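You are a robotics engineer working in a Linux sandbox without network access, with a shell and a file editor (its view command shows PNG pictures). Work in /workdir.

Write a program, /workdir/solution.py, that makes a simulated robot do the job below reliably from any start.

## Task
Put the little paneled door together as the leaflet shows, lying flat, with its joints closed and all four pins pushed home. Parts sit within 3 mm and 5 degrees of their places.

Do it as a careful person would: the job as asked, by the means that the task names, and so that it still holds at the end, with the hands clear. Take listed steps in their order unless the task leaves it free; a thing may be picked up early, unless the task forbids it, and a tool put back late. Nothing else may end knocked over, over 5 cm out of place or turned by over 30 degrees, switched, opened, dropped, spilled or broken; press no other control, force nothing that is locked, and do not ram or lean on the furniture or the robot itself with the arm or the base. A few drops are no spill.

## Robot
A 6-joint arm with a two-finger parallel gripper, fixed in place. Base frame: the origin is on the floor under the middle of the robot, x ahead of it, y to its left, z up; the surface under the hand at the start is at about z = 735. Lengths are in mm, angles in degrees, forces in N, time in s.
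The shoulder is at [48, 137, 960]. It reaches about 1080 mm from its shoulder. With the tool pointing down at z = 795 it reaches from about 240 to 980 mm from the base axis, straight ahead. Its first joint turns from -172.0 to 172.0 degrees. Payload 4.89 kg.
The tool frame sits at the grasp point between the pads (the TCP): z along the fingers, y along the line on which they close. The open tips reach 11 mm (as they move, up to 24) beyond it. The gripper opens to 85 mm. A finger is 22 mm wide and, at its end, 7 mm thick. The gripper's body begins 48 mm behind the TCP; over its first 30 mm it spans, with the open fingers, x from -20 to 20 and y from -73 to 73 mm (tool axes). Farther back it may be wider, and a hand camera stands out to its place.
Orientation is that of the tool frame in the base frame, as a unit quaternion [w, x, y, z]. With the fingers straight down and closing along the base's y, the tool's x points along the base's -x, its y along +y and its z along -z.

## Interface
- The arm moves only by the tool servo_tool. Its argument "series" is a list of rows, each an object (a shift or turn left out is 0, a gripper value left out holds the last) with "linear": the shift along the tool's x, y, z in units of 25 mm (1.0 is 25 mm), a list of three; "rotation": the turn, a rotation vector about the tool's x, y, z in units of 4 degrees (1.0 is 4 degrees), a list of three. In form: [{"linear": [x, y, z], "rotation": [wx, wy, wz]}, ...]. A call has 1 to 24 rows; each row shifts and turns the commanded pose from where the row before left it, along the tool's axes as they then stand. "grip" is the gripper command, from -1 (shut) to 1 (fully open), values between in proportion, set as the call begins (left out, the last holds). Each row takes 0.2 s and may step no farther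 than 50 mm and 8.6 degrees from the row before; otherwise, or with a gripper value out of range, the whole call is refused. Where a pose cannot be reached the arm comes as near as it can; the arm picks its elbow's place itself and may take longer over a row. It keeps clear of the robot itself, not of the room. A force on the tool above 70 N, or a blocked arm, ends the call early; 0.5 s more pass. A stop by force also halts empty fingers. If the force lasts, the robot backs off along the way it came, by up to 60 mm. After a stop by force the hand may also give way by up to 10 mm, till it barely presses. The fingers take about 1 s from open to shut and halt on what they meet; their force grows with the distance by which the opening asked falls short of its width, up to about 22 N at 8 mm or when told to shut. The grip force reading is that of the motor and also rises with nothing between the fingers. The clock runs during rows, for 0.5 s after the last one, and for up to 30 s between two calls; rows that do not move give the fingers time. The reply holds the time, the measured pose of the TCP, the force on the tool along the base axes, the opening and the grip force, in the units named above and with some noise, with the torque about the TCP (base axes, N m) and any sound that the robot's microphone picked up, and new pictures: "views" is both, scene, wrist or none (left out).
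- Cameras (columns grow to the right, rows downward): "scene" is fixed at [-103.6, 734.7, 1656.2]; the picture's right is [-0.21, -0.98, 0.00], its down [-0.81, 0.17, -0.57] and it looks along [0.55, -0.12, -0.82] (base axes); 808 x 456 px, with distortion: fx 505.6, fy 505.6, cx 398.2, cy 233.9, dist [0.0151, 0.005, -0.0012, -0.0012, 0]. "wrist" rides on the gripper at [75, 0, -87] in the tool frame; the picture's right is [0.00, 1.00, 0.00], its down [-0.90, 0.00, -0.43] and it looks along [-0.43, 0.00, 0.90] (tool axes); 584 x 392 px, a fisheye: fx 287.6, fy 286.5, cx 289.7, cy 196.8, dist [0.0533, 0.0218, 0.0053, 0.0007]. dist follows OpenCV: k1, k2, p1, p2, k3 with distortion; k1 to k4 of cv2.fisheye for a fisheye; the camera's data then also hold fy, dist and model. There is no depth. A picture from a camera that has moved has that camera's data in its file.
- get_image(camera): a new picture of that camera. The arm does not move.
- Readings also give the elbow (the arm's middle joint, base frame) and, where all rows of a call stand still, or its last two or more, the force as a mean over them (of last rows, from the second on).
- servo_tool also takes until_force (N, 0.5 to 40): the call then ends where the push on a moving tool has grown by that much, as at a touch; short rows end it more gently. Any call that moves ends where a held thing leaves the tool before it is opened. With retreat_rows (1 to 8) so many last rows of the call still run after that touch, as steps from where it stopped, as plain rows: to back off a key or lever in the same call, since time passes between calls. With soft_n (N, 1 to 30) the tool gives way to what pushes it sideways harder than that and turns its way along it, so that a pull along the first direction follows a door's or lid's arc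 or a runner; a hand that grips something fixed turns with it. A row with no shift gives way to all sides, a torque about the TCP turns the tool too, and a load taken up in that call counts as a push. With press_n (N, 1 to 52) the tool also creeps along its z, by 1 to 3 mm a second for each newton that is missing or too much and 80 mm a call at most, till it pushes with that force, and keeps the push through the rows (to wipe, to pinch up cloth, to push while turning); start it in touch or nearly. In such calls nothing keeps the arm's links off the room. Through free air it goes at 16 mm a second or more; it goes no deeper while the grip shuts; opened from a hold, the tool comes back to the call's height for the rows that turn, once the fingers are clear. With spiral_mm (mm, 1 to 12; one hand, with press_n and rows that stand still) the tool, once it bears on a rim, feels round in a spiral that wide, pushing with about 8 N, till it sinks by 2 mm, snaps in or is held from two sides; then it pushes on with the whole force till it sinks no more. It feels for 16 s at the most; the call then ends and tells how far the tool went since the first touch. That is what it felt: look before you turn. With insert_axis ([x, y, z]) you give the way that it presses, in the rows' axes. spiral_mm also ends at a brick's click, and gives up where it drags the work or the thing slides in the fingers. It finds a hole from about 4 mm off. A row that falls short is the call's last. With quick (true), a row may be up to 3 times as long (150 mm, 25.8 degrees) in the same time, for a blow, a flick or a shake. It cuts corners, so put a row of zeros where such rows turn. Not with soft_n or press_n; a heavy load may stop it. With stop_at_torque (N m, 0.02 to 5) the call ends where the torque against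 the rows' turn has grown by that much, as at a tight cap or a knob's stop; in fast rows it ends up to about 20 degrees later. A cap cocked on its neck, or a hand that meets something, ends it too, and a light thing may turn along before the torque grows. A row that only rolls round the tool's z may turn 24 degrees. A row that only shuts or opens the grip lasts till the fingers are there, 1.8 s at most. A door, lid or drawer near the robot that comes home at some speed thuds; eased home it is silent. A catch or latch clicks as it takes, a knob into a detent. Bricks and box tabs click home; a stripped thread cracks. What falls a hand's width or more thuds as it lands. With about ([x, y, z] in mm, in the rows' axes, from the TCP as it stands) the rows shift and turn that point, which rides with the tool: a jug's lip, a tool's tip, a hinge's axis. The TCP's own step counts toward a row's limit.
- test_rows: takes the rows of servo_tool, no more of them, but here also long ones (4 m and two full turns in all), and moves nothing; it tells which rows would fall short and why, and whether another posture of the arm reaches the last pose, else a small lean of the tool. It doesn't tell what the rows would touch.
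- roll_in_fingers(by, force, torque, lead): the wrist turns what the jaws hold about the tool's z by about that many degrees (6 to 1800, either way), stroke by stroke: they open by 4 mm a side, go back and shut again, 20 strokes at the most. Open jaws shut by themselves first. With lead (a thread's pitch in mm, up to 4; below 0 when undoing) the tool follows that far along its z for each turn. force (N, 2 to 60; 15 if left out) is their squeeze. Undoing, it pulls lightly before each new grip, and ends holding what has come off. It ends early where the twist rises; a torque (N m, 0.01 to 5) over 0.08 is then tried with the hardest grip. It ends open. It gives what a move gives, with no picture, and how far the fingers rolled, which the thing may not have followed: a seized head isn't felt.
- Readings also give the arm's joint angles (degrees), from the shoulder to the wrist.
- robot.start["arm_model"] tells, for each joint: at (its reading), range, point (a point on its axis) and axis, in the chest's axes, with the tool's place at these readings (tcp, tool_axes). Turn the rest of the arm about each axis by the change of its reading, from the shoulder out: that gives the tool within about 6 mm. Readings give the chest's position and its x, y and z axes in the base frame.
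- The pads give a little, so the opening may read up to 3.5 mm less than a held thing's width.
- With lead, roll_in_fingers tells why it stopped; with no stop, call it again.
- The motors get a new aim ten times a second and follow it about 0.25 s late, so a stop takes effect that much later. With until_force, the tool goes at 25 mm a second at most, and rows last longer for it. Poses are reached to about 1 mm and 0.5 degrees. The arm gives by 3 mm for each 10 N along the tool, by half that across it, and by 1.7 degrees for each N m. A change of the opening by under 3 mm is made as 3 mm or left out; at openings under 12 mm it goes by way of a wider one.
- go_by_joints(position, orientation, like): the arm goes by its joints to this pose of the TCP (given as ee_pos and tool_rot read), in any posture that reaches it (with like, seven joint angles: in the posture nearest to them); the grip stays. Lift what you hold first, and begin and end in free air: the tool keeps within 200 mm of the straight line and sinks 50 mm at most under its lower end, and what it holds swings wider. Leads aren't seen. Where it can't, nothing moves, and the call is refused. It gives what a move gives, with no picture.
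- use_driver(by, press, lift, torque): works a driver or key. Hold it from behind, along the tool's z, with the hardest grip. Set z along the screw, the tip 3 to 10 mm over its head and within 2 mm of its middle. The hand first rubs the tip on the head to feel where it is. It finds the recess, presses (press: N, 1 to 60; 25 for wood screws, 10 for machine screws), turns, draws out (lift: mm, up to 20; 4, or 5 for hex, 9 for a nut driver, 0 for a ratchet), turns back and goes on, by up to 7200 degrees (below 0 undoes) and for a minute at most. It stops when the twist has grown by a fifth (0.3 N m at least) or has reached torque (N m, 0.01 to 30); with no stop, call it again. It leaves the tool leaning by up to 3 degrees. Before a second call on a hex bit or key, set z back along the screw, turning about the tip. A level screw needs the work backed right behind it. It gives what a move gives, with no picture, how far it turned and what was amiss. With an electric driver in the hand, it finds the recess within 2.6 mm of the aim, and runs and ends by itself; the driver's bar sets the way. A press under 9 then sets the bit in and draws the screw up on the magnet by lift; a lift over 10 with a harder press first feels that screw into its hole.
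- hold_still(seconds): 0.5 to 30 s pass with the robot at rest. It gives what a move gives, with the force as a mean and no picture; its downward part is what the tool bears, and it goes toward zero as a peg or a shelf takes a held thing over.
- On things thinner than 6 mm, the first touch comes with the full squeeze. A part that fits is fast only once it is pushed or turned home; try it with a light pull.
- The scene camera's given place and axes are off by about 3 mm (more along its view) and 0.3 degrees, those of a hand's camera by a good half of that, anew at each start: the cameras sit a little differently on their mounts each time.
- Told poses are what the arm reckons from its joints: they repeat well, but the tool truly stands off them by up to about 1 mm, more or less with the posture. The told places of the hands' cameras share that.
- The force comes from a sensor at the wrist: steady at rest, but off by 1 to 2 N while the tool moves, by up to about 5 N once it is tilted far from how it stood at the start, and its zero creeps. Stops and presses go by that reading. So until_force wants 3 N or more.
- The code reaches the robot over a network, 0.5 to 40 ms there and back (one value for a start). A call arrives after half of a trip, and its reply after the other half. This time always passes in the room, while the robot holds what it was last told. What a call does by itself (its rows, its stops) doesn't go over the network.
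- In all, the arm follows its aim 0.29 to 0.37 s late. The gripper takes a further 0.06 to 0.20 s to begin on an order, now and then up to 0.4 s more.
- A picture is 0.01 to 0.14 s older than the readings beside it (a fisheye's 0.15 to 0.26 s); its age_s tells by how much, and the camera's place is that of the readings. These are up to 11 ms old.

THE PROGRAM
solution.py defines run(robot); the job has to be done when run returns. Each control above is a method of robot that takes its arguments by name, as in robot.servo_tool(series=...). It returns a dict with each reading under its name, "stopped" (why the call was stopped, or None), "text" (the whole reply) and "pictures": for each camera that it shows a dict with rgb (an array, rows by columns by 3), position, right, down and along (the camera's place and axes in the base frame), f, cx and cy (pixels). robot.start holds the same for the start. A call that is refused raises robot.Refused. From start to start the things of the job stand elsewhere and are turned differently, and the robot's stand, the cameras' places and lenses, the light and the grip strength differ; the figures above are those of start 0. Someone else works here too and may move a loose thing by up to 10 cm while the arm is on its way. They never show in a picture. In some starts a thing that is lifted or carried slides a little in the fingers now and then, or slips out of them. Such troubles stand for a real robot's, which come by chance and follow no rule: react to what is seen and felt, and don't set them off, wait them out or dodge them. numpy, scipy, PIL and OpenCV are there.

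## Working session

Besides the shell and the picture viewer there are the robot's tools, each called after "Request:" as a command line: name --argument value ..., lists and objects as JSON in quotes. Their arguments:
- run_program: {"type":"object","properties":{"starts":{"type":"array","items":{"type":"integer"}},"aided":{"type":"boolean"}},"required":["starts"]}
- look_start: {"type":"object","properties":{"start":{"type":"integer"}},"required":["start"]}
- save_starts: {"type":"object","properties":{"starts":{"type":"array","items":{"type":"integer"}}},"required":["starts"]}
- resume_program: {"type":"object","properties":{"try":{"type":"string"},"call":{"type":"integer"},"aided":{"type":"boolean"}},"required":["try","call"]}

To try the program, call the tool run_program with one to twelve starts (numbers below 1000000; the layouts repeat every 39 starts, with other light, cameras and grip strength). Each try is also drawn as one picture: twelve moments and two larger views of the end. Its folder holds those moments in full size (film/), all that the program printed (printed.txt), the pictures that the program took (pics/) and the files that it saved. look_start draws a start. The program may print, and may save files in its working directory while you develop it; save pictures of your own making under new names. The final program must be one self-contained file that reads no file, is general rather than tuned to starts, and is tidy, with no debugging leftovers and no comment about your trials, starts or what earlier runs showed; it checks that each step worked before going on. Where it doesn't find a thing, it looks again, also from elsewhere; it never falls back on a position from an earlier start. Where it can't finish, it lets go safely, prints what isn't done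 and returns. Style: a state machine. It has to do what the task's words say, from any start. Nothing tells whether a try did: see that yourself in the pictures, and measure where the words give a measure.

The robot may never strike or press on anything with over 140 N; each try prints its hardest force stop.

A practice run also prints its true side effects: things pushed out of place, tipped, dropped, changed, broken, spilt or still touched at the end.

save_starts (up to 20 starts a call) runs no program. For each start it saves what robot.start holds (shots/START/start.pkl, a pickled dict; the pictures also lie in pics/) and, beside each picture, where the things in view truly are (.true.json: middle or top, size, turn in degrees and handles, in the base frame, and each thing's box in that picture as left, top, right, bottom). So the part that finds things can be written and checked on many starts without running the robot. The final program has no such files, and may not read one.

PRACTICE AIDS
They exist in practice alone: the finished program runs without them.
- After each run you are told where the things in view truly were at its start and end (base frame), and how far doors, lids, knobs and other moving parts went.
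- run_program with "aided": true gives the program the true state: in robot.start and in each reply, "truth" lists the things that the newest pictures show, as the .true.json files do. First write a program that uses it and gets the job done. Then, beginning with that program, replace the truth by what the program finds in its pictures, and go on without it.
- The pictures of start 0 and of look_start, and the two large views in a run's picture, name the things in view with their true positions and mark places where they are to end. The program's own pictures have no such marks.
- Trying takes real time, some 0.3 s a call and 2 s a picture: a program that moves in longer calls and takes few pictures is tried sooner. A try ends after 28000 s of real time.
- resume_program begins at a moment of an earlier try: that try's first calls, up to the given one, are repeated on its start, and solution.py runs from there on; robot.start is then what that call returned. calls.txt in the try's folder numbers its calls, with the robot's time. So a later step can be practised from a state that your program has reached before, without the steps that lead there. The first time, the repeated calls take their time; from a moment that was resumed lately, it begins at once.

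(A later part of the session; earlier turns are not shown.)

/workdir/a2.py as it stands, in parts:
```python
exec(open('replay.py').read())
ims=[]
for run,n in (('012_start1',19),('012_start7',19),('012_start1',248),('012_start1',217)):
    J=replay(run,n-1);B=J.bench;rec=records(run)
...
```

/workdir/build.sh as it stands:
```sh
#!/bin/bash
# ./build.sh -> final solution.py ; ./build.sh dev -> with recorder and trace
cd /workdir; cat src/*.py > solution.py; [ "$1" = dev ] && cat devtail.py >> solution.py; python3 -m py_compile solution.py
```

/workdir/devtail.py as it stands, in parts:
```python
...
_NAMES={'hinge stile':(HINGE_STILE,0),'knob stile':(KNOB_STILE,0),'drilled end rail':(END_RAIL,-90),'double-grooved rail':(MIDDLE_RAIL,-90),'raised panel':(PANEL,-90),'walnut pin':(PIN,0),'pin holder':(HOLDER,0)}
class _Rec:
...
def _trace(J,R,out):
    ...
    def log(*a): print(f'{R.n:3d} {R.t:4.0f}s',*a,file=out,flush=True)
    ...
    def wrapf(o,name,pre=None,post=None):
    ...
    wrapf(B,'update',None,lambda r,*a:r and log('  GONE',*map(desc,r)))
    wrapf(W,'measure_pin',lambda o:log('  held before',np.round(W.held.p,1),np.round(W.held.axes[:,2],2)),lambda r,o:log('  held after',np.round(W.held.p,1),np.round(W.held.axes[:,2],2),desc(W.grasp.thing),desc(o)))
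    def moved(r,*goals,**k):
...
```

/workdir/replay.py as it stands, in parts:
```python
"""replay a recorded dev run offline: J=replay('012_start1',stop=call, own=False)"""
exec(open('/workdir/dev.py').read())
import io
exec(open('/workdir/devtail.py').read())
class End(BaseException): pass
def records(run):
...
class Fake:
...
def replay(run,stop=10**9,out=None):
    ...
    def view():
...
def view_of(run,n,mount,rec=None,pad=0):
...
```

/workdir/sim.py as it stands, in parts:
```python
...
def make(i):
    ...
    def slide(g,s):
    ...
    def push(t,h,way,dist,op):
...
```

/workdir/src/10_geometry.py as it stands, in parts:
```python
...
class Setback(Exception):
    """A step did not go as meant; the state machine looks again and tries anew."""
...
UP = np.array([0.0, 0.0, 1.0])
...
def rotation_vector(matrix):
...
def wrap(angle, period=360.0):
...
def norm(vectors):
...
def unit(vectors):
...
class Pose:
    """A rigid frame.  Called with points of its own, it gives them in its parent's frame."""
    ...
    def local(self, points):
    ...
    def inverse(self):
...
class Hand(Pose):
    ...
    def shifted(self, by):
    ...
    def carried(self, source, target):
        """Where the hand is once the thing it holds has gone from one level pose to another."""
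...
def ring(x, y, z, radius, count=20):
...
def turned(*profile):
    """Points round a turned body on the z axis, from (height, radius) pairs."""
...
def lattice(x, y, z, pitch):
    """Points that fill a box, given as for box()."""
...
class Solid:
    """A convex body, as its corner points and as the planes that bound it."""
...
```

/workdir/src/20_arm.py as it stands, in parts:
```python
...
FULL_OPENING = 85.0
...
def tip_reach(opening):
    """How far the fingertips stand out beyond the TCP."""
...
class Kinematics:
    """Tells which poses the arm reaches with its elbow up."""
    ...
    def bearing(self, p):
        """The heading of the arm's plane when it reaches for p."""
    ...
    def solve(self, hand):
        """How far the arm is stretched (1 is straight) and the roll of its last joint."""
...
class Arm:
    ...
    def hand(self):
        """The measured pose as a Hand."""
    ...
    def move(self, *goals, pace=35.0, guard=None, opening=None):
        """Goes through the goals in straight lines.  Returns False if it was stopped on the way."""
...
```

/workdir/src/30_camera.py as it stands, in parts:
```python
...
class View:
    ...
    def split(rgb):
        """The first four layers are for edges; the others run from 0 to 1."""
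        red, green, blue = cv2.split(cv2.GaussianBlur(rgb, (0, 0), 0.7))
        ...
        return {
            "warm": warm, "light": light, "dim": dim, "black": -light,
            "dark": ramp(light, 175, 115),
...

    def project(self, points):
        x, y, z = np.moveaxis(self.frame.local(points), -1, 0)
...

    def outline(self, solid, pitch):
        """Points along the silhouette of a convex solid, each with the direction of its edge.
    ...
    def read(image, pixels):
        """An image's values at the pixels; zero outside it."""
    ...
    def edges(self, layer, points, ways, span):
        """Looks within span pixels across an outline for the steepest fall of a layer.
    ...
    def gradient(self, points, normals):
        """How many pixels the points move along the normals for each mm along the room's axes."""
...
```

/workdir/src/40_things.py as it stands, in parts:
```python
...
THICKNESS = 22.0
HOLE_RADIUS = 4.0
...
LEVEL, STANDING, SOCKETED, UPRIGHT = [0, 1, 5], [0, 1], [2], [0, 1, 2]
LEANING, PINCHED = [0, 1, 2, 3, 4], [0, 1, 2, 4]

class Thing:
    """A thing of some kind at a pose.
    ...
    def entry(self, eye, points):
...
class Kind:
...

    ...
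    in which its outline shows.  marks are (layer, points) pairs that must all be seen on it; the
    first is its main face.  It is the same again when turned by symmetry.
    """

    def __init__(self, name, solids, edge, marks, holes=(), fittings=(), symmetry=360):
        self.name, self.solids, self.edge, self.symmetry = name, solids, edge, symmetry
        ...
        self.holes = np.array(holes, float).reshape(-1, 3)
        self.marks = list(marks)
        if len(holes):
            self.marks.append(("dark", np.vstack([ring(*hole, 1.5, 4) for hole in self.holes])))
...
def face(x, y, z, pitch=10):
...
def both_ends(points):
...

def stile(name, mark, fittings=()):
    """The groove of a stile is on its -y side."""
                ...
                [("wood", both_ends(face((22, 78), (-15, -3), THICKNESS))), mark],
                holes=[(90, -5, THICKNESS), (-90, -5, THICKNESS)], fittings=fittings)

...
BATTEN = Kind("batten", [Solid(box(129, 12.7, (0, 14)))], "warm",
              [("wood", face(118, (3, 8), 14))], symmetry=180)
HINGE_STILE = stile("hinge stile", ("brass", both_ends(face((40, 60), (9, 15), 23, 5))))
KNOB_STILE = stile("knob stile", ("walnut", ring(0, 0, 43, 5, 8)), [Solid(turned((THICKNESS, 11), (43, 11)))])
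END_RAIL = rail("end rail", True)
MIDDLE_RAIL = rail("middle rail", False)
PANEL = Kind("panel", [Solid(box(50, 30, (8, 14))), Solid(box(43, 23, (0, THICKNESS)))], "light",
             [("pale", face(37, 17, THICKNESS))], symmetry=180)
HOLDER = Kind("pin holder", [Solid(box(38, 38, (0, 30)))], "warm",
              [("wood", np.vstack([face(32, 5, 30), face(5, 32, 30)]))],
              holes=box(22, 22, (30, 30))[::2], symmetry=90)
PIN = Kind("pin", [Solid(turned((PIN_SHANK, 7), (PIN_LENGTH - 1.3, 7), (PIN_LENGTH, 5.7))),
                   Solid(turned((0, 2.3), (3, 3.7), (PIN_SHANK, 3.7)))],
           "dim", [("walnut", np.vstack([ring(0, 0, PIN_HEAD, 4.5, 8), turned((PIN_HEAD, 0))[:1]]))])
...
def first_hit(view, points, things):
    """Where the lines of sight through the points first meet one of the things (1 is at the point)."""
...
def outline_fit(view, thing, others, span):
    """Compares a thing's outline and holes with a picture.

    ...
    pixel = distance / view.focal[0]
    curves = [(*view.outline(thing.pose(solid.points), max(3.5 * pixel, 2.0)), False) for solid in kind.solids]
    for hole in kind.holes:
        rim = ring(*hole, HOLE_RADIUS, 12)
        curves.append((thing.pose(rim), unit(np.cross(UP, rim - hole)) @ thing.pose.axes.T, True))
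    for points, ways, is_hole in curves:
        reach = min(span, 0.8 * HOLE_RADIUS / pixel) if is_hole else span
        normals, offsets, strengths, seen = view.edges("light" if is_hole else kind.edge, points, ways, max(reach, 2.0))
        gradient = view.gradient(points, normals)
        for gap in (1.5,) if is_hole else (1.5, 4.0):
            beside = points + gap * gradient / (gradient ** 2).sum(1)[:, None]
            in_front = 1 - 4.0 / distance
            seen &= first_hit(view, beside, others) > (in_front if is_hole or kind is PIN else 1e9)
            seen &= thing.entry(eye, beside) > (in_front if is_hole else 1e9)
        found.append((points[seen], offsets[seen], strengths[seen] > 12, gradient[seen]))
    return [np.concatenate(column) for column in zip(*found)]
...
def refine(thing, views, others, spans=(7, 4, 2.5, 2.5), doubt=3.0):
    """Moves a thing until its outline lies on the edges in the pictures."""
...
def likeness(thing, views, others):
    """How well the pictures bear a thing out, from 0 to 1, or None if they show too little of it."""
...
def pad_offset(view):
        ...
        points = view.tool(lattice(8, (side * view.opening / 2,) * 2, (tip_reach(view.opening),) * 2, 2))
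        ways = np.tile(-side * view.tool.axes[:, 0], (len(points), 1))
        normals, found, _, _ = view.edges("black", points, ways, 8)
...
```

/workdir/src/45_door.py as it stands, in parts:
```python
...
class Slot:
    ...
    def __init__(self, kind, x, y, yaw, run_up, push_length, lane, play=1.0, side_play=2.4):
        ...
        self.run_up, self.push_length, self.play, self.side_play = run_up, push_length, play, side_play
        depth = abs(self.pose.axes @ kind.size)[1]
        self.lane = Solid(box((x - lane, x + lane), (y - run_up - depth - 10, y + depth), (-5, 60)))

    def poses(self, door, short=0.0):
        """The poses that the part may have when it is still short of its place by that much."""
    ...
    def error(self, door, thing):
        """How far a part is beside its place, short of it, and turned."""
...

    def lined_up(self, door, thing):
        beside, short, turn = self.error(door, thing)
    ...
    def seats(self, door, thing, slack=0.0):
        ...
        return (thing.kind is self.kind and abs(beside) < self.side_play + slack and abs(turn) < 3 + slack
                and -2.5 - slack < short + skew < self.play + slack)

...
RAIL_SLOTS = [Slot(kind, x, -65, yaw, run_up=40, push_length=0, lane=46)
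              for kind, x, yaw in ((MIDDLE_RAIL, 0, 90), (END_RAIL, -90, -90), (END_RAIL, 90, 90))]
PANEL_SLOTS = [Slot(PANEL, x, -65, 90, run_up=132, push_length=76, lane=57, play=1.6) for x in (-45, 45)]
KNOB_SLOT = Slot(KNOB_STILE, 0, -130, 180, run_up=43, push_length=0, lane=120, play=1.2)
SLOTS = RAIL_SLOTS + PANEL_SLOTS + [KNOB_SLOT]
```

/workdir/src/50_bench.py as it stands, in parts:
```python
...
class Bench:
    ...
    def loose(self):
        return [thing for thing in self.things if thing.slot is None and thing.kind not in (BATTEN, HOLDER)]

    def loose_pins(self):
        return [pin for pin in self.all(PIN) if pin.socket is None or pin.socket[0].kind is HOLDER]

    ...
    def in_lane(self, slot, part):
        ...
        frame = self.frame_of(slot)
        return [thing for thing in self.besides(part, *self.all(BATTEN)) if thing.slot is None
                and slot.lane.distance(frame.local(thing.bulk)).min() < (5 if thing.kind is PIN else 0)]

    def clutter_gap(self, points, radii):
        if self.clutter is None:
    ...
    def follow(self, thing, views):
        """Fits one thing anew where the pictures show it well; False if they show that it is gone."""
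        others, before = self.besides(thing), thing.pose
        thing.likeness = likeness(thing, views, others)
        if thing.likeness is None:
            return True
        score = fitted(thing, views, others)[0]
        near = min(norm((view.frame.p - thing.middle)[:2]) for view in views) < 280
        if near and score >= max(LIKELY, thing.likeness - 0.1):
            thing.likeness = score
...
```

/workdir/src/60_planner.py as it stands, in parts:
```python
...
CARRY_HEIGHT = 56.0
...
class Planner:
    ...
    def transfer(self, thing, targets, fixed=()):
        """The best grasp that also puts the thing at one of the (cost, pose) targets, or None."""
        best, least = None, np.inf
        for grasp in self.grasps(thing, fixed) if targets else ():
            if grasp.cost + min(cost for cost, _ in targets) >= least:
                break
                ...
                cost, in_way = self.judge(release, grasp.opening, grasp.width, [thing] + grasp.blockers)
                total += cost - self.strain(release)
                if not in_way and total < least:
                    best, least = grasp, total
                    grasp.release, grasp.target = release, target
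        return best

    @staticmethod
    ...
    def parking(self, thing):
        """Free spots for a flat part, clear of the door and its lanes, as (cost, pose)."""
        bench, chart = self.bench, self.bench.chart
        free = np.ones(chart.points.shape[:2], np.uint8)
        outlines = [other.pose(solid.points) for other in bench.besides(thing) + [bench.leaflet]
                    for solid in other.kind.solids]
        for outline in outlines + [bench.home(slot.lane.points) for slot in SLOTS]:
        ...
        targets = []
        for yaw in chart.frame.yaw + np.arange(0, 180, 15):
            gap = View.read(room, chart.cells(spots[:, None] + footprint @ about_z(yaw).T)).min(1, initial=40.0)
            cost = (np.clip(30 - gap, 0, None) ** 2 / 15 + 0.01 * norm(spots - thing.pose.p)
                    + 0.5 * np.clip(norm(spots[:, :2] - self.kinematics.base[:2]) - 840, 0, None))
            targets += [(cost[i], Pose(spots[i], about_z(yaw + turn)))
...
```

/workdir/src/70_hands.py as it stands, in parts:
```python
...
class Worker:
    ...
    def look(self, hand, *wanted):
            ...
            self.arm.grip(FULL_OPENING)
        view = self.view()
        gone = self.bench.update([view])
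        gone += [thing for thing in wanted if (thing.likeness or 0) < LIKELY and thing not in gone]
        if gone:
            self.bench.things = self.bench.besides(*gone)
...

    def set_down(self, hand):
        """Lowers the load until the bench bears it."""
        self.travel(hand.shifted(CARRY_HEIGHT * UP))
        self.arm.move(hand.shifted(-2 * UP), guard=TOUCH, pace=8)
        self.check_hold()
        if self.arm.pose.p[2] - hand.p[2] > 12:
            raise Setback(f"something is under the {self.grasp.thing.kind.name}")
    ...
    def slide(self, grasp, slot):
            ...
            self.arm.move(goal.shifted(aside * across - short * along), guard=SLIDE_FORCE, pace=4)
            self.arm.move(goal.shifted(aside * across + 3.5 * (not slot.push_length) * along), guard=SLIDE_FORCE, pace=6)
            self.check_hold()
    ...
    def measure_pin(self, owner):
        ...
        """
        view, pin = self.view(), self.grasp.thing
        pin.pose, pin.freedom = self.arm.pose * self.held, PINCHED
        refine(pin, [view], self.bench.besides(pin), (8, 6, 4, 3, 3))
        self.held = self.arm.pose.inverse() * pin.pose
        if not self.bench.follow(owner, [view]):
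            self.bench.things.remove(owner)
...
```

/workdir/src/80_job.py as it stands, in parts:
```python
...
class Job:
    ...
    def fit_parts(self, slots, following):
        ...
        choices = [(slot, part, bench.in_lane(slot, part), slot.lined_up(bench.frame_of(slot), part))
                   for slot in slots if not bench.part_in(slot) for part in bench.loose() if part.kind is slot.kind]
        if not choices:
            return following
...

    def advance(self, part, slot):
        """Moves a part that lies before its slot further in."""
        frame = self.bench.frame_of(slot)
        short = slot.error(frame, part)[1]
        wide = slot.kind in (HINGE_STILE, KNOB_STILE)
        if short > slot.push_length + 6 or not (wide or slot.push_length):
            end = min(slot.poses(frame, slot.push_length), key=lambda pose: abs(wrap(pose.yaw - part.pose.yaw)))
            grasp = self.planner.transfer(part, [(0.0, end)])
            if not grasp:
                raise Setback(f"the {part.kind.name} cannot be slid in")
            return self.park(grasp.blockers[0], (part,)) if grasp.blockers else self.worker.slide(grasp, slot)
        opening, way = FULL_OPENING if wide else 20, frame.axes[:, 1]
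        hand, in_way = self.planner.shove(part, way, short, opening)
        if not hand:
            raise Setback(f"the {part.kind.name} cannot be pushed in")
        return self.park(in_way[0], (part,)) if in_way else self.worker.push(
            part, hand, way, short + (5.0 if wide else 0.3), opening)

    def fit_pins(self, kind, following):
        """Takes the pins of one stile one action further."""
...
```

View /workdir/v/a.png

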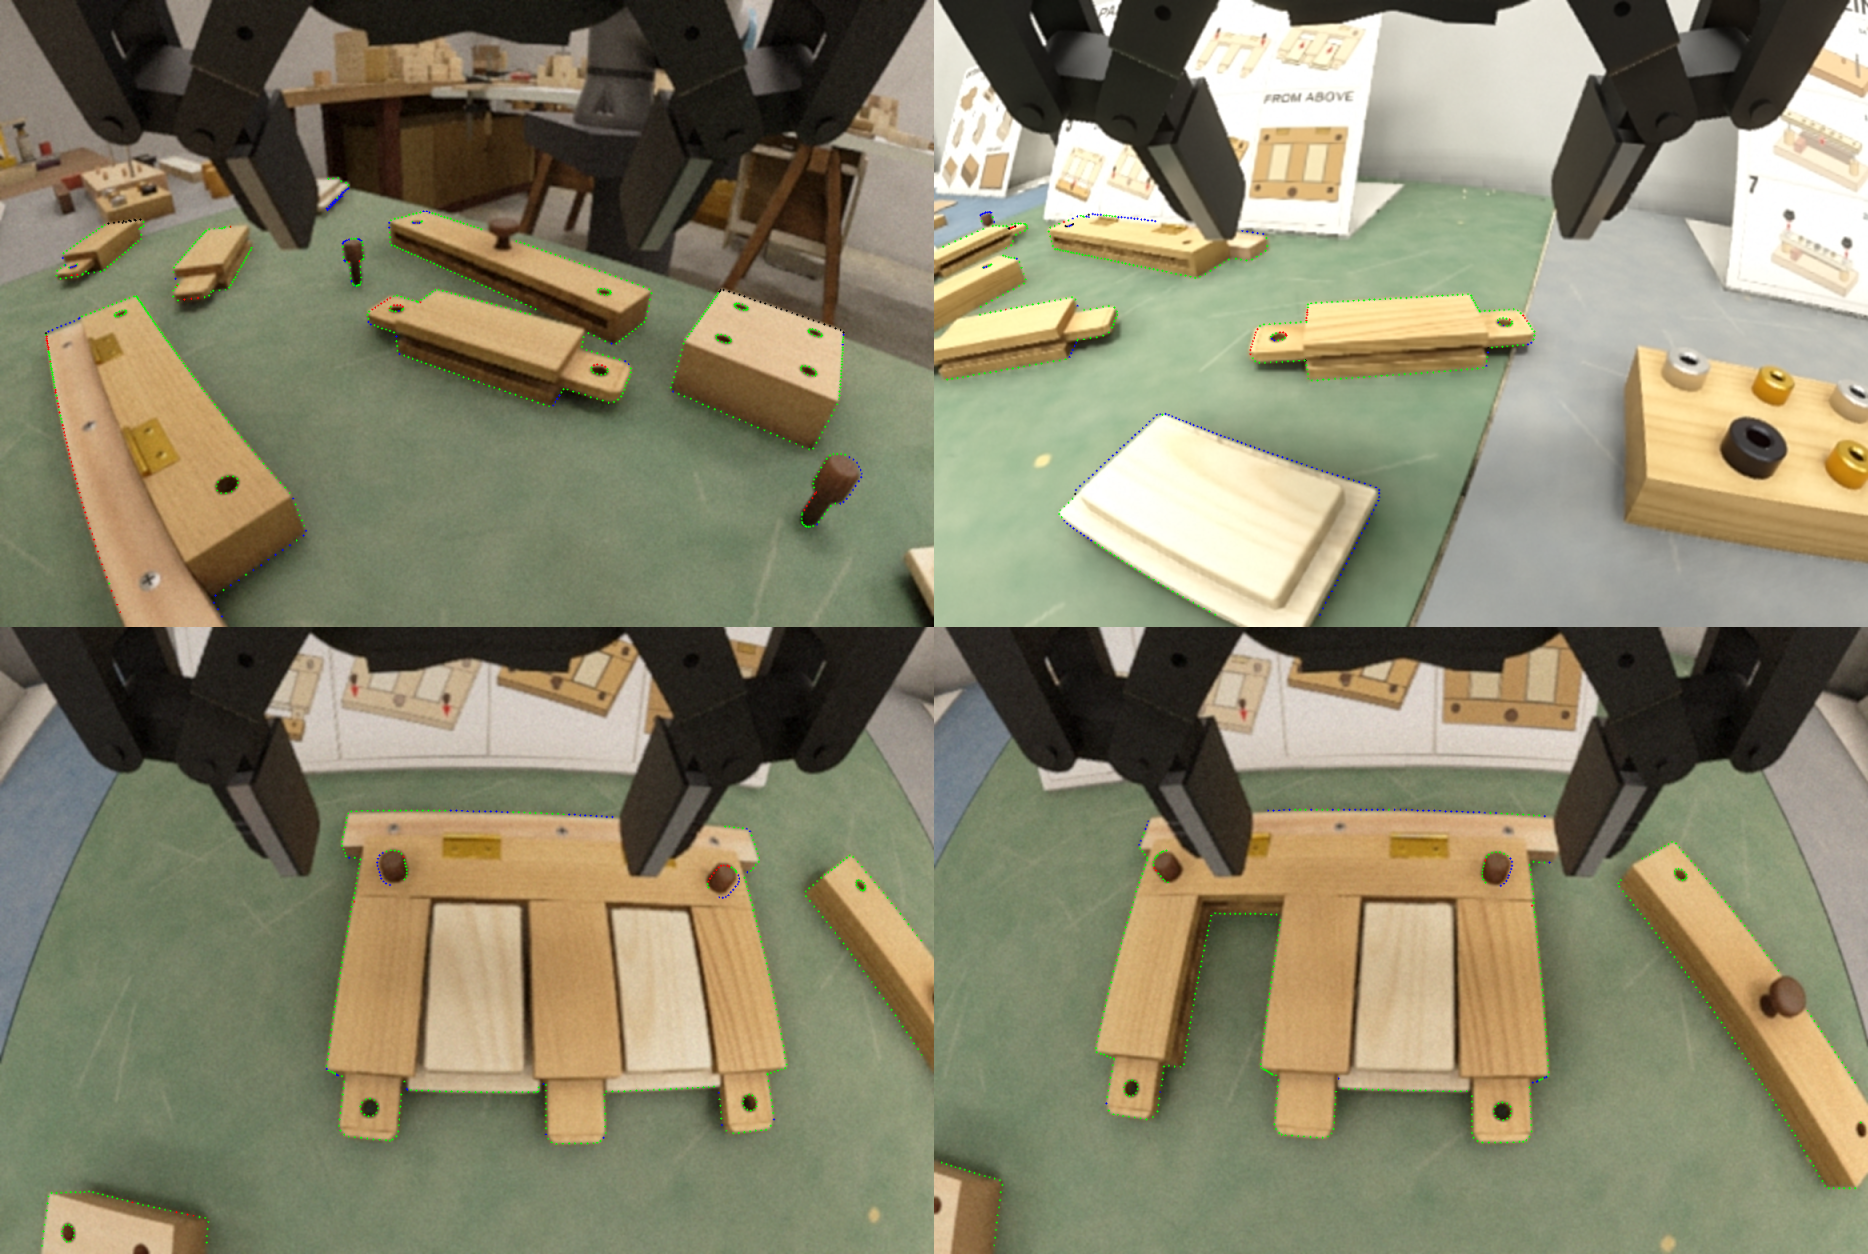

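```bash
cd /workdir && cat > a3.py <<'E'
exec(open('replay.py').read())
ims=[]
for run,stop,ns in (('012_start1',33,(45,139,)),('012_start7',33,(45,68))):
    J=replay(run,stop);B=J.bench;rec=records(run)
    def po(view,sg):
        offs=[]
        for side in (1,-1):
            points = view.tool(lattice(8, (side * view.opening / 2,) * 2, (tip_reach(view.opening),) * 2, 2))
            ways = np.tile(sg*side * view.tool.axes[:, 0], (len(points), 1))
            normals, found, st, _ = view.edges("black", points, ways, 8)
            offs.append(np.median(found / (view.gradient(points, normals) @ view.tool.axes[:, 1])))
        return np.round(offs,1).tolist()
    for sg in (1,-1): print(sg,[po(v,sg) for v in list(J.views.values())[:8]])
    for n in ns:
        V=view_of(run,n,B.mount,rec);S=B.one(HINGE_STILE);refine(S,[V],B.besides(S))
        X,Y=np.meshgrid(np.arange(-115,115,.125),np.arange(30,-22,-.125))
        P=V.project(S.pose(np.stack([X,Y,0*X+22.5],-1))).astype(np.float32)
        im=cv2.remap(V.rgb[...,::-1].copy(),P,None,cv2.INTER_CUBIC)
        for x in range(-110,111,10): im[::6,int((x+115)*8)]=(255,0,0)
        for y in range(-20,21,10): im[int((30-y)*8),::6]=(255,0,0)
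        ims.append(im[:300])
cv2.imwrite('v/a.png',np.vstack(ims))
E
time python3 a3.py
```

```text
While finding the parts: the end rail is not where it was.
1 [[0.4, 1.6], [0.5, 1.1], [0.8, 1.2], [0.1, 0.7], [1.0, 1.6], [0.8, 1.5], [1.2, 1.2], [0.4, 0.9]]
-1 [[-2.5, -2.1], [-1.5, 3.1], [-0.9, -0.5], [1.9, -1.0], [-0.9, -0.3], [-1.5, -1.2], [-2.8, -1.9], [-1.5, -0.5]]
While finding the parts: the hinge stile is not where it was.
1 [[1.8, -0.2], [-0.9, -0.7], [-0.7, -0.5], [0.4, 0.3], [-0.5, -0.4], [-0.7, -0.5], [-0.8, -0.2], [-0.2, -0.2]]
-1 [[-1.5, 1.8], [0.8, 2.5], [-2.3, 1.2], [-1.5, 2.0], [-2.3, 2.3], [-2.8, 1.7], [-2.7, 2.1], [1.5, 3.5]]
real	0m35.130s
user	0m35.155s
sys	0m0.516s
```

View /workdir/v/a.png

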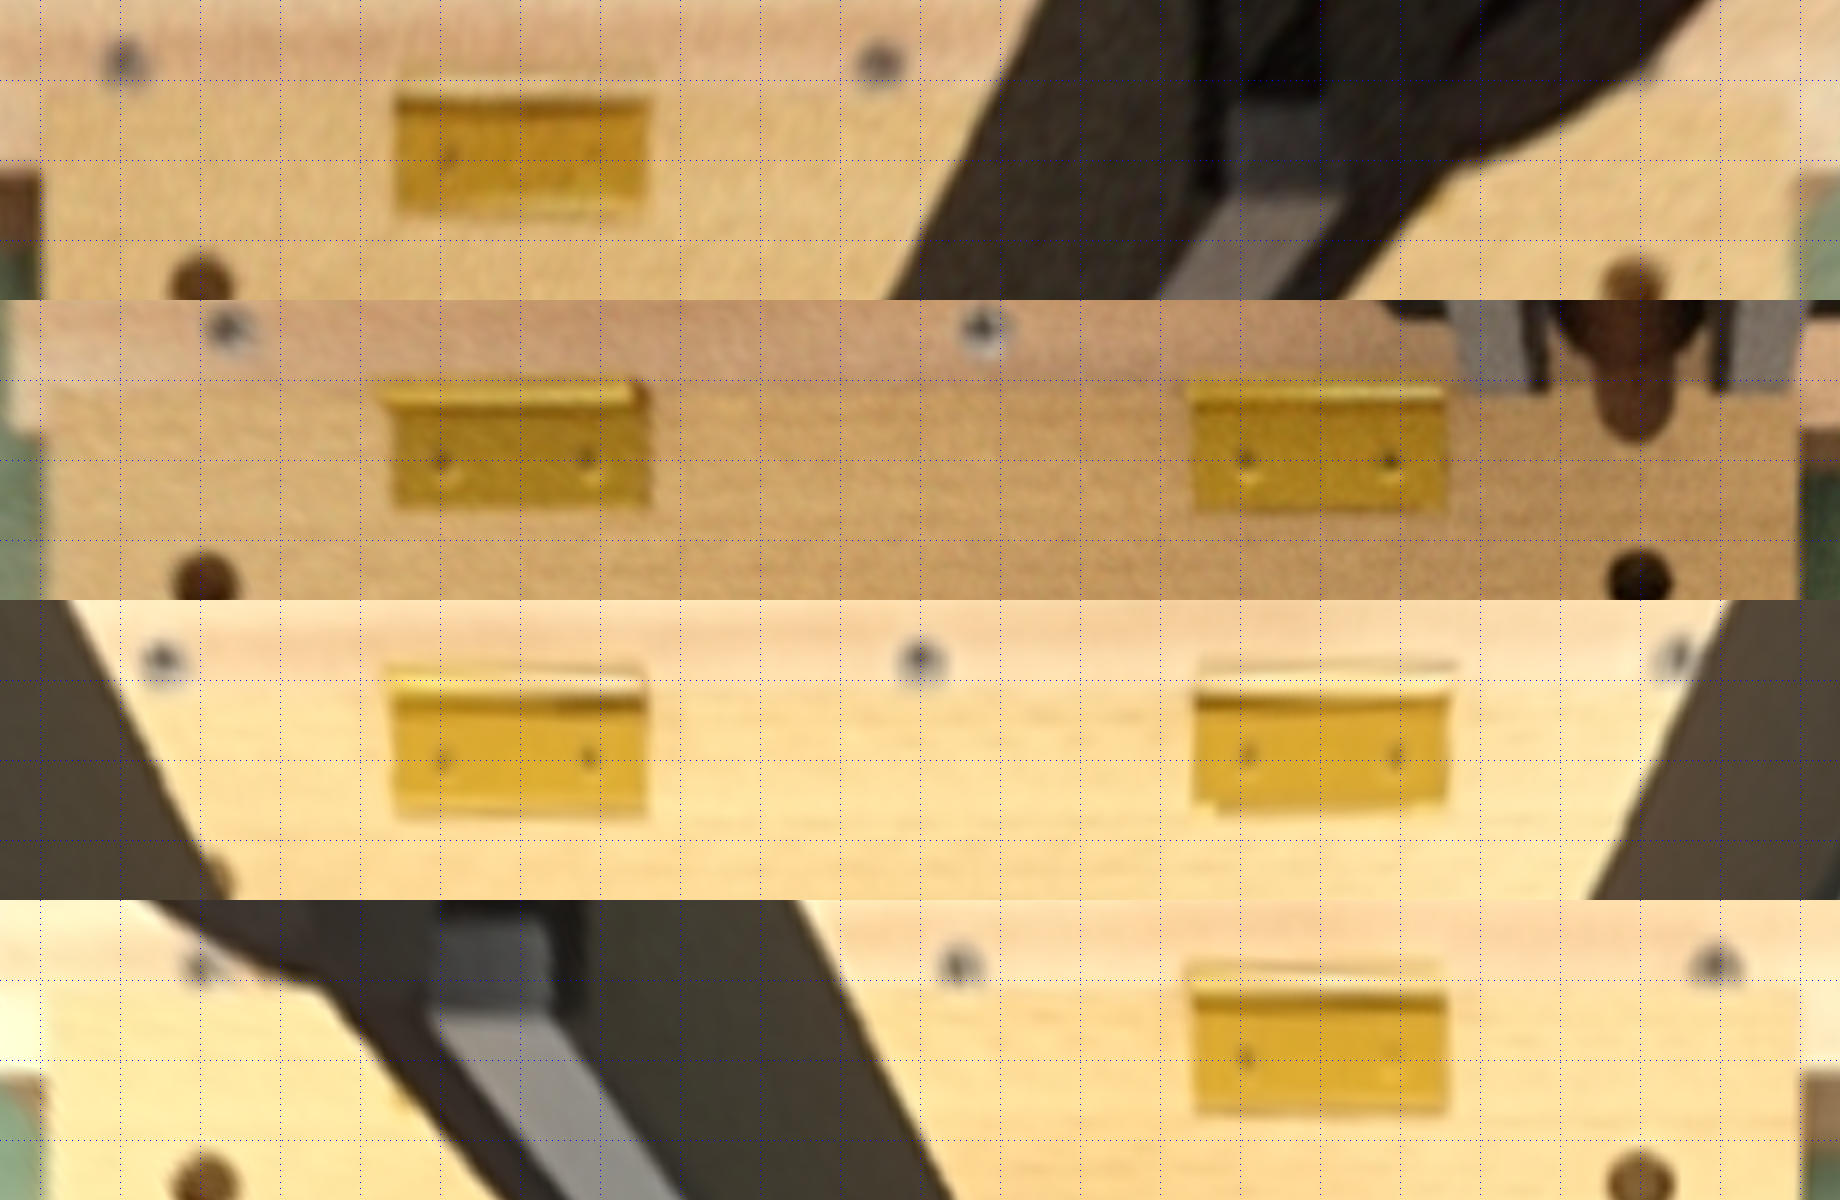

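```bash
cd /workdir && python3 - <<'E'
def sub(f,a,b,n=1):
    s=open(f).read();assert s.count(a)>=1,(f,a);open(f,'w').write(s.replace(a,b) if n==0 else s.replace(a,b,n))
f='src/30_camera.py'
sub(f,'The first four layers are for edges','The first five layers are for edges')
sub(f,'"dim": dim, "black": -light,','"dim": dim, "black": -light, "blue": blue,')
f='src/40_things.py'
sub(f,'ways = np.tile(-side * view.tool','ways = np.tile(side * view.tool')
sub(f,'LEANING, PINCHED = [0, 1, 2, 3, 4], [0, 1, 2, 4]','LEANING, PINCHED, CARRIED = [0, 1, 2, 3, 4], [1, 2, 4], [0, 1, 2, 3, 4, 5]')
sub(f,'''    first is its main face.  It is the same again when turned by symmetry.
    """

    def __init__(self, name, solids, edge, marks, holes=(), fittings=(), symmetry=360):''','''    first is its main face.  rims are (layer, points, ways) that run round dark spots on its top.
    It is the same again when turned by symmetry.
    """

    def __init__(self, name, solids, edge, marks, holes=(), fittings=(), rims=(), symmetry=360):''')
sub(f,'''        self.marks = list(marks)
''','''        self.marks, self.rims = list(marks), list(rims)
        for hole in self.holes:
            rim = ring(*hole, HOLE_RADIUS, 12)
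            self.rims.append(("light", rim, unit(np.cross(UP, rim - hole))))
''')
sub(f,'''def stile(name, mark, fittings=()):''','''def hinge_leaf(x):
    """The front and side edges of a brass hinge leaf."""
    edges = [((x - 14, x + 14), (3.8, 3.8), [1, 0, 0]), ((x + 16,) * 2, (6, 15), [0, 1, 0]), ((x - 16,) * 2, (6, 15), [0, -1, 0])]
    return [("blue", face(x, y, THICKNESS + 0.5, 3), np.array([way], float)) for x, y, way in edges]


def stile(name, mark, **features):''')
sub(f,'(-90, -5, THICKNESS)], fittings=fittings)','(-90, -5, THICKNESS)], **features)')
sub(f,'''both_ends(face((40, 60), (9, 15), 23, 5))))''','''both_ends(face((40, 60), (9, 15), 23, 5))),
                    rims=hinge_leaf(50) + hinge_leaf(-50))''')
sub(f,'''ring(0, 0, 43, 5, 8)), [Solid(turned((THICKNESS, 11), (43, 11)))])''','''ring(0, 0, 43, 5, 8)),
                   fittings=[Solid(turned((THICKNESS, 11), (43, 11)))])''')
sub(f,'''    curves = [(*view.outline(thing.pose(solid.points), max(3.5 * pixel, 2.0)), False) for solid in kind.solids]
    for hole in kind.holes:
        rim = ring(*hole, HOLE_RADIUS, 12)
        curves.append((thing.pose(rim), unit(np.cross(UP, rim - hole)) @ thing.pose.axes.T, True))
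    for points, ways, is_hole in curves:
        reach = min(span, 0.8 * HOLE_RADIUS / pixel) if is_hole else span
        normals, offsets, strengths, seen = view.edges("light" if is_hole else kind.edge, points, ways, max(reach, 2.0))
        gradient = view.gradient(points, normals)
        for gap in (1.5,) if is_hole else (1.5, 4.0):
            beside = points + gap * gradient / (gradient ** 2).sum(1)[:, None]
            in_front = 1 - 4.0 / distance
            seen &= first_hit(view, beside, others) > (in_front if is_hole or kind is PIN else 1e9)
            seen &= thing.entry(eye, beside) > (in_front if is_hole else 1e9)
''','''    curves = [(kind.edge, *view.outline(thing.pose(solid.points), max(3.5 * pixel, 2.0)), False) for solid in kind.solids]
    curves += [(layer, thing.pose(points), ways @ thing.pose.axes.T, True) for layer, points, ways in kind.rims]
    for layer, points, ways, is_rim in curves:
        reach = min(span, 0.8 * HOLE_RADIUS / pixel) if is_rim else span
        normals, offsets, strengths, seen = view.edges(layer, points, ways, max(reach, 2.0))
        gradient = view.gradient(points, normals)
        for gap in (1.5,) if is_rim else (1.5, 4.0):
            beside = points + gap * gradient / (gradient ** 2).sum(1)[:, None]
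            in_front = 1 - 4.0 / distance
            seen &= first_hit(view, beside, others) > (in_front if is_rim or kind is PIN else 1e9)
            seen &= thing.entry(eye, beside) > (in_front if is_rim else 1e9)
''')
sub(f,"Compares a thing's outline and holes with","Compares a thing's outline and rims with")
E
cat > a4.py <<'E'
exec(open('sim.py').read().split("if __name__")[0])
J=make(31);B=J.bench;P=J.planner;st=State.HINGE_STILE
while len(J.log)<4: st=J.handlers[st]()
for t in B.things: print(t.kind.name,B.home.local(t.pose.p)[:2],round(wrap(t.pose.yaw-B.home.yaw)),t.slot is not None)
slot=[s for s in RAIL_SLOTS if not B.part_in(s)][0];print(slot.pose.p, B.home.local(B.leaflet.pose.p))
part=[t for t in B.loose() if t.kind is END_RAIL][0]
for g in P.grasps(part)[:60:3]:
    r=g.hand.carried(part.pose,slot.poses(B.home,40)[0]);print(round(wrap(r.turn-B.home.yaw)),r.lean,np.round(P.kinematics.solve(r),2),P.works_at(r),[getattr(getattr(t,'kind',0),'name',0) for t in P.judge(r,g.opening,40,[part])[1]])
J=make(11);B=J.bench;P=J.planner
for t in B.things: print(t.kind.name,B.home.local(t.pose.p)[:2],round(wrap(t.pose.yaw-B.home.yaw)),round(norm(t.pose.p[:2]-[60,0])))
print(B.home.local(B.leaflet.pose.p),B.leaflet.pose.yaw-B.home.yaw,B.home.local([60,0,0]))
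E
python3 a4.py
```

```text
knob stile [252. -66.] -75 False
end rail [-90. -65.] -90 True
end rail [ 200. -208.] -90 False
middle rail [  0. -65.] -90 True
panel [-320.7    40.95] -87 False
panel [  91.12 -251.36] -151 False
pin [-321.13 -110.54] 19 False
pin [-194.5  -273.56] 112 False
pin [ -98.41 -240.71] 154 False
pin [-324.37 -235.31] -72 False
pin holder [-216.22 -222.52] 0 False
hinge stile [0. 0.] 0 True
batten [-0.  32.7] 0 False
[ 90. -65.   0.] [20. 85.  0.]
-90 0 [   0.74 -179.79] False []
-90 0 [   0.72 -179.78] False []
-90 16 [   0.83 -179.81] False []
-90 8 [   0.77 -179.8 ] False []
-90 24 [   0.88 -179.83] False []
-90 0 [   0.76 -179.79] False []
-90 16 [   0.82 -179.81] False []
-90 32 [   0.92 -179.85] False []
-90 -8 [   0.72 -179.78] False []
-90 8 [   0.81 -179.8 ] False []
-90 24 [   0.86 -179.83] False []
-90 0 [   0.72 -179.78] False []
-90 -16 [   0.63 -179.76] False []
-90 16 [   0.8  -179.81] False []
-90 -32 [   0.58 -179.77] False []
-90 32 [   0.93 -179.85] False []
-90 -8 [   0.7  -179.78] False []
-90 8 [   0.77 -179.8 ] False []
-90 -24 [   0.59 -179.76] False []
-90 24 [   0.85 -179.83] False []
knob stile [  24.88 -269.37] 171 554
end rail [-143.96 -102.6 ] -84 762
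end rail [ 301.36 -171.48] 92 664
middle rail [  30.19 -120.07] 37 700
panel [-237.06   67.69] 20 955
panel [ 203.   -201.72] -73 615
pin [-335.01 -207.28] 102 765
pin [ -71.62 -138.6 ] -142 705
pin [-197.05 -111.4 ] -67 775
pin [-290.51  -52.15] -104 870
pin holder [-215.68 -224.49] 0 684
hinge stile [0. 0.] 0 824
batten [ 0.  32.7] 0 856
[20. 85.  0.] 0.0 [ 132.11 -813.06 -735.  ]
```

```bash
cd /workdir && cat > ed.py <<'E'
def sub(f,a,b,n=1):
    f='/workdir/src/'+f if not f.startswith('/') else f
    import glob;f=glob.glob(f+'*')[0]
    s=open(f).read();assert s.count(a)>=1,(f,a);assert n==0 or s.count(a)==1,('ambiguous',f,a);open(f,'w').write(s.replace(a,b))
E
python3 - <<'E'
exec(open('ed.py').read())
sub('30','''    def project(self, points):''','''    def looks_down_on(self, point):
        """Whether the camera is near and steep enough to show the details of a level face there."""
        sight = self.frame.p - point
        return sight @ sight < 620 * sight[2]

    def project(self, points):''')
sub('50','''        others, before = self.besides(thing), thing.pose
        thing.likeness''','''        others, before = self.besides(thing), thing.pose
        views = [view for view in views if view.looks_down_on(thing.middle)]
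        thing.likeness''')
sub('50','''        near = min(norm((view.frame.p - thing.middle)[:2]) for view in views) < 280
        if near and score >= max''','''        if score >= max''')
sub('50','''        return [thing for thing in self.things if thing.slot is None and thing.kind not in (BATTEN, HOLDER)]
''','''        return [thing for thing in self.things if thing.kind not in (BATTEN, HOLDER) and not self.joined(thing)]

    def joined(self, thing):
        """Whether a thing is in the door, or partly in."""
        if thing.kind is PIN:
            return thing.socket is not None and thing.socket[0].kind is not HOLDER
        if thing.kind is HINGE_STILE:
            return thing.slot is not None or any(map(self.part_in, SLOTS))
        door = self.one(HINGE_STILE).pose
        return any(slot.lined_up(door, thing) and slot.error(door, thing)[1] < slot.run_up - 16 for slot in SLOTS)
''')
sub('50','''        return [pin for pin in self.all(PIN) if pin.socket is None or pin.socket[0].kind is HOLDER]''','''        return [pin for pin in self.all(PIN) if not self.joined(pin)]''')
sub('50','''*self.all(BATTEN)) if thing.slot is None
''','''*self.all(BATTEN)) if not self.joined(thing)
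''')
sub('45','''        depth = abs(self.pose.axes @ kind.size)[1]
''','''        self.half_width, depth, _ = abs(self.pose.axes @ kind.size)
''')
sub('45','run_up=132, push_length=76, lane=57, play=1.6)','run_up=132, push_length=76, lane=57, play=1.6, side_play=4.0)')
sub('45','''    def lined_up(self''','''    def nearest(self, door, thing, short):
        """That one of poses() which a part reaches with the least turning."""
        return min(self.poses(door, short), key=lambda pose: abs(wrap(pose.yaw - thing.pose.yaw)))

    def lined_up(self''')
sub('45','-2.5 - slack < short','-3.0 - slack < short')
sub('70','''        end = min(slot.poses(frame, slot.push_length), key=lambda pose: abs(wrap(pose.yaw - part.pose.yaw)))
        goal = grasp.hand.carried(part.pose, end)
''','''        goal = grasp.hand.carried(part.pose, slot.nearest(frame, part, slot.push_length))
        beyond = 0.0 if slot.push_length else bench.overtravel()
''')
sub('70','3.5 * (not slot.push_length) * along','beyond * along')
sub('50','''    def clutter_gap(''','''    def overtravel(self):
        """How far beyond its place a part is pushed, so that the batten is sure to stop the door."""
        return 3.5 + np.clip(-self.home.local(self.one(HINGE_STILE).pose.p)[1], 0.0, 30.0)

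    def clutter_gap(''')
s=open('src/80_job.py').read()
a=s.index('    def advance(');b=s.index('    def fit_pins(')
s=s[:a]+'''    def advance(self, part, slot):
        """Moves a part that lies before its slot further in: in the fingers where they have room."""
        bench, frame = self.bench, self.bench.frame_of(slot)
        short = slot.error(frame, part)[1]
        if short > slot.push_length + 6:
            grasp = self.planner.transfer(part, [(0.0, slot.nearest(frame, part, slot.push_length))])
            if grasp:
                return self.park(grasp.blockers[0], (part,)) if grasp.blockers else self.worker.slide(grasp, slot)
        opening, way = min(FULL_OPENING, 2 * slot.half_width - 40), frame.axes[:, 1]
        hand, in_way = self.planner.shove(part, way, short, opening)
        if not hand:
            raise Setback(f"the {part.kind.name} cannot be pushed in")
        if in_way:
            return self.park(in_way[0], (part,))
        self.worker.push(part, hand, way, short + (0.3 if part.kind is PANEL else bench.overtravel()), opening)

'''+s[b:]
open('src/80_job.py','w').write(s)
sub('80','''for part in bench.loose() if part.kind is slot.kind]
''','''for part in bench.all(slot.kind) if part.slot is None]
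        choices = [choice for choice in choices if choice[3] or not bench.joined(choice[1])]
''')
# transfer: loose things in the way of the release are moved first, too
sub('60','''        best, least = None, np.inf
        for grasp in self.grasps(thing, fixed) if targets else ():
''','''        best, least = (None, None, None, None), np.inf
        movable = set(self.bench.loose()) - set(fixed)
        for grasp in self.grasps(thing, fixed) if targets else ():
''')
sub('60','''                total += cost - self.strain(release)
                if not in_way and total < least:
                    best, least = grasp, total
                    grasp.release, grasp.target = release, target
        return best
''','''                total += cost - self.strain(release) + 60 * len(in_way)
                if movable.issuperset(in_way) and total < least:
                    best, least = (grasp, release, target, in_way), total
        grasp, release, target, in_way = best
        if grasp:
            grasp.release, grasp.target, grasp.blockers = release, target, grasp.blockers + in_way
        return grasp
''')
sub('60','''        for yaw in chart.frame.yaw + np.arange(0, 180, 15):
''','''        for yaw in chart.frame.yaw + np.arange(0, 180, 15):
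            if thing.kind is END_RAIL and abs(wrap(yaw - self.kinematics.bearing(chart.frame.p), 180)) < 40:
                continue
''')
sub('60','''as (cost, pose)."""
        bench, chart''','''as (cost, pose).

        An end rail is laid across the arm, so that the wrist can take it from either end.
        """
        bench, chart''')
# load measurement
sub('70','''        self.travel(hand.shifted(CARRY_HEIGHT * UP))
        self.arm.move(hand.shifted(-2 * UP), guard=TOUCH, pace=8)
''','''        self.travel(hand.shifted(CARRY_HEIGHT * UP))
        self.measure_load(self.view())
        self.arm.move(hand.shifted(-2 * UP), guard=TOUCH, pace=8)
''')
sub('70','''    def set_down(self, hand):''','''    def measure_load(self, view):
        """Sees how the load sits in the fingers."""
        thing = self.grasp.thing
        load = Thing(thing.kind, self.arm.pose * self.held, PINCHED if thing.kind is PIN else CARRIED)
        self.dev = likeness(load, [view], self.bench.besides(thing)), fitted(load, [view], self.bench.besides(thing), (8, 6, 4, 3, 3))[0], load
        if thing.kind is PIN:
            self.held = self.arm.pose.inverse() * load.pose

    def set_down(self, hand):''')
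sub('70','''        view, pin = self.view(), self.grasp.thing
        pin.pose, pin.freedom = self.arm.pose * self.held, PINCHED
        refine(pin, [view], self.bench.besides(pin), (8, 6, 4, 3, 3))
        self.held = self.arm.pose.inverse() * pin.pose
''','''        view = self.view()
        self.grasp.thing.pose = self.arm.pose * self.held
        self.measure_load(view)
''')
sub('/workdir/devtail.py','''    wrapf(W,'measure_pin',''','''    def loaded(r,view):
        l0,l1,load=W.dev;h=J.arm.pose.inverse()*load.pose;h0=W.h0;d=h0.inverse()*h
        load.likeness=l1;t=[x for x in R.truth if _NAMES.get(x['name'],(0,))[0] is load.kind and norm(np.array(x['centre'])-load.middle)<60]
        log(f'  load L{l0 or 0:.2f}>{l1:.2f} step',np.round(d.p,1),np.round(rotation_vector(d.axes),1),'true',[(x['foot_top_z'][0]-round((J.arm.pose*h0).p[2]),x.get('tilt'),np.round((J.arm.pose*h0).local(x['centre'])[:2],1)) for x in t])
    wrapf(W,'measure_load',lambda v:setattr(W,'h0',W.held),loaded)
    if 0: wrapf(W,'measure_pin',''')
E
./build.sh dev; cat > a5.py <<'E'
exec(open('replay.py').read())
rec=records('012_start1');K=Kinematics(rec[0]);print([k for k in rec[5][2]])
for n in range(2,300,25):
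    rep=rec[n][2];w,x,y,z=rep['tool_rot'];P=Pose(rep['ee_pos'],Rotation.from_quat([x,y,z,w]).as_matrix())
    print(np.round(K.solve(P),2),rep['joint angles'])
E
python3 a5.py; python3 sim.py 31 35
```

```text
['stopped', 'text', 'time_s', 'ee_pos', 'tool_rot', 'wrist_force', 'mean force', 'ft_torque', 'opening', 'gripper_force', 'joint angles', 'elbow', "joints allow a turn about the tool's z of", 'chest position', 'chest axes', 'truth', 'pictures']
[ 0.91 -0.08] [35.7, 39.9, 0.0, 48.0, 72.7, 90.1, -0.1]
[ 0.88 -0.11] [38.3, 51.7, 0.0, 56.2, 97.6, 90.2, -0.2]
[0.76 6.78] [45.5, 47.6, 0.0, 80.9, 128.3, 90.0, 6.9]
[ 0.75 86.18] [44.8, 33.6, 0.0, 83.2, 115.4, 70.0, 86.2]
[ 0.69 -0.28] [38.4, 41.2, 0.0, 93.7, 134.8, 89.9, -0.3]
[ 0.72 -7.59] [30.9, 44.2, 0.0, 87.6, 131.6, 90.1, -7.6]
[ 0.8  -6.86] [31.5, 48.0, 0.0, 74.3, 122.5, 89.9, -6.9]
[  0.48 -30.54] [33.4, 16.7, 0.0, 122.2, 138.9, 89.7, -30.6]
[ 0.54 -4.86] [33.9, 31.0, 0.0, 115.2, 146.3, 90.2, -4.8]
[0.61 4.97] [43.0, 25.2, 0.0, 105.3, 130.5, 90.1, 4.9]
[0.67 3.99] [42.6, 40.0, 0.0, 95.6, 135.4, 90.0, 4.0]
[  0.98 123.64] [58.6, 70.6, 0.0, 19.9, 72.1, 120.3, 123.7]
31  15s P:kno end mid* P:end end pin pin pan pan/32 kno pin/-16 pin
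35  20s end P:pan mid P:pin P:end end pin pin P:kno pan pan kno pin pin
```

Request:
run_program --starts '[1,11]' --aided true

```text
start 1: the program ran to its end; ended at 568 s after 317 calls; force stops 0; side effects: none; picture: runs/013_start1/film.png
truly, at the start (base frame, mm): knob stile middle [377.0, 450.0, 756.0], turned 124.0 degrees; drilled end rail middle [407.0, 552.0, 746.0], turned 50.0 degrees; drilled end rail middle [753.0, 318.0, 746.0], turned 1.0 degrees; double-grooved rail middle [602.0, 390.0, 746.0], turned -178.0 degrees; raised panel middle [250.0, 765.0, 746.0], turned 72.0 degrees; raised panel middle [541.0, 219.0, 746.0], turned -11.0 degrees; walnut pin middle [307.0, 689.0, 751.0], turned 135.0 degrees; walnut pin middle [407.0, 834.0, 751.0], turned -43.0 degrees; walnut pin middle [176.0, 687.0, 751.0], turned 45.0 degrees; walnut pin middle [480.0, 445.0, 751.0], turned -87.0 degrees; pin holder middle [268.0, 604.0, 750.0], turned -51.0 degrees; hinge stile middle [578.0, 576.0, 746.0], turned -51.0 degrees
truly, at the end (base frame, mm): knob stile middle [477.0, 495.0, 756.0], turned 128.0 degrees; drilled end rail middle [472.0, 606.0, 746.0], turned -51.0 degrees; drilled end rail middle [584.0, 465.0, 746.0], turned 129.0 degrees; double-grooved rail middle [528.0, 535.0, 746.0], turned 129.0 degrees; raised panel middle [499.0, 570.0, 746.0], turned 128.0 degrees; raised panel middle [556.0, 500.0, 746.0], turned -52.0 degrees; walnut pin middle [631.0, 502.0, 753.0], turned 113.0 degrees; walnut pin middle [518.0, 643.0, 753.0], turned -64.0 degrees; walnut pin middle [537.0, 427.0, 753.0], turned 8.0 degrees; walnut pin middle [425.0, 568.0, 753.0], turned -66.0 degrees; hinge stile middle [579.0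, 576.0, 746.0], turned -51.0 degrees; pin holder middle [268.0, 604.0, 750.0], turned -52.0 degrees; leaflet middle [699.0, 730.0, 868.0], turned -50.0 degrees
truly, parts that move: brown mailer right inner wall turns from 90 (shut) to 0 (open) degrees: -0 at the start, -0 to -0 on the way, -0 at the end; brown mailer right outer wall turns from 90 (shut) to 0 (open) degrees: -0 at the start, -0 to -0 on the way, -0 at the end; brown mailer right wall top turns from 90 (shut) to 0 (open) degrees: -0 at the start, -0 to -0 on the way, -0 at the end; brown mailer right back ear turns from 90 (shut) to 0 (open) degrees: 0 at the start, 0 to 0 on the way, 0 at the end; brown mailer right front ear turns from 90 (shut) to 0 (open) degrees: -0 at the start, -0 to -0 on the way, -0 at the end
While pinning the knob side: the pin is not where it was.
The door is put together.

start 11: the program ran to its end; ended at 557 s after 297 calls; force stops 0; side effects: none; picture: runs/013_start11/film.png
truly, at the start (base frame, mm): knob stile middle [418.0, 423.0, 756.0], turned 120.0 degrees; drilled end rail middle [443.0, 659.0, 746.0], turned -45.0 degrees; drilled end rail middle [667.0, 268.0, 746.0], turned 131.0 degrees; double-grooved rail middle [538.0, 512.0, 746.0], turned 76.0 degrees; raised panel middle [518.0, 838.0, 746.0], turned 59.0 degrees; raised panel middle [582.0, 326.0, 746.0], turned -34.0 degrees; walnut pin middle [242.0, 743.0, 751.0], turned 51.0 degrees; walnut pin middle [460.0, 580.0, 751.0], turned 167.0 degrees; walnut pin middle [403.0, 695.0, 751.0], turned -118.0 degrees; walnut pin middle [391.0, 805.0, 751.0], turned -155.0 degrees; pin holder middle [303.0, 639.0, 750.0], turned -51.0 degrees
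truly, at the end (base frame, mm): knob stile middle [704.0, 368.0, 756.0], turned 69.0 degrees; drilled end rail middle [619.0, 500.0, 746.0], turned 128.0 degrees; drilled end rail middle [507.0, 641.0, 746.0], turned -52.0 degrees; double-grooved rail middle [563.0, 571.0, 746.0], turned 128.0 degrees; raised panel middle [483.0, 776.0, 746.0], turned 60.0 degrees; raised panel middle [591.0, 534.0, 746.0], turned -52.0 degrees; walnut pin middle [242.0, 743.0, 751.0], turned 51.0 degrees; walnut pin middle [271.0, 643.0, 761.0], turned -170.0 degrees; walnut pin middle [666.0, 537.0, 753.0], turned -139.0 degrees; walnut pin middle [554.0, 678.0, 753.0], turned -176.0 degrees; hinge stile middle [614.0, 611.0, 746.0], turned -52.0 degrees; pin holder middle [303.0, 639.0, 750.0], turned -51.0 degrees; cherry sample middle [218.0, 891.0, 743.0], turned -55.0 degrees; leaflet middle [784.0, 671.0, 868.0], turned -44.0 degrees; oak sample middle [268.0, 988.0, 743.0], turned -46.0 degrees; brown mailer right inner wall middle [125.0, 939.0, 736.0], turned to -0.0 degrees (shut 90.0, open 0.0)
truly, parts that move: brown mailer right inner wall turns from 90 (shut) to 0 (open) degrees: -0 at the start, -0 to -0 on the way, -0 at the end; brown mailer right wall top turns from 90 (shut) to 0 (open) degrees: -0 at the start, -0 to -0 on the way, -0 at the end; brown mailer right lid wing turns from 90 (shut) to 0 (open) degrees: 0 at the start, 0 to 0 on the way, 0 at the end
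While sliding in the two panels: the panel is not where it was.
While sliding in the two panels: the panel is not where it was.
While sliding in the two panels: the panel is not where it was.
While sliding in the two panels: the panel is not where it was.
While sliding in the two panels: the panel is not where it was.
While sliding in the two panels: the panel is not where it was.
Not done: panel, knob stile, pin, pin
```

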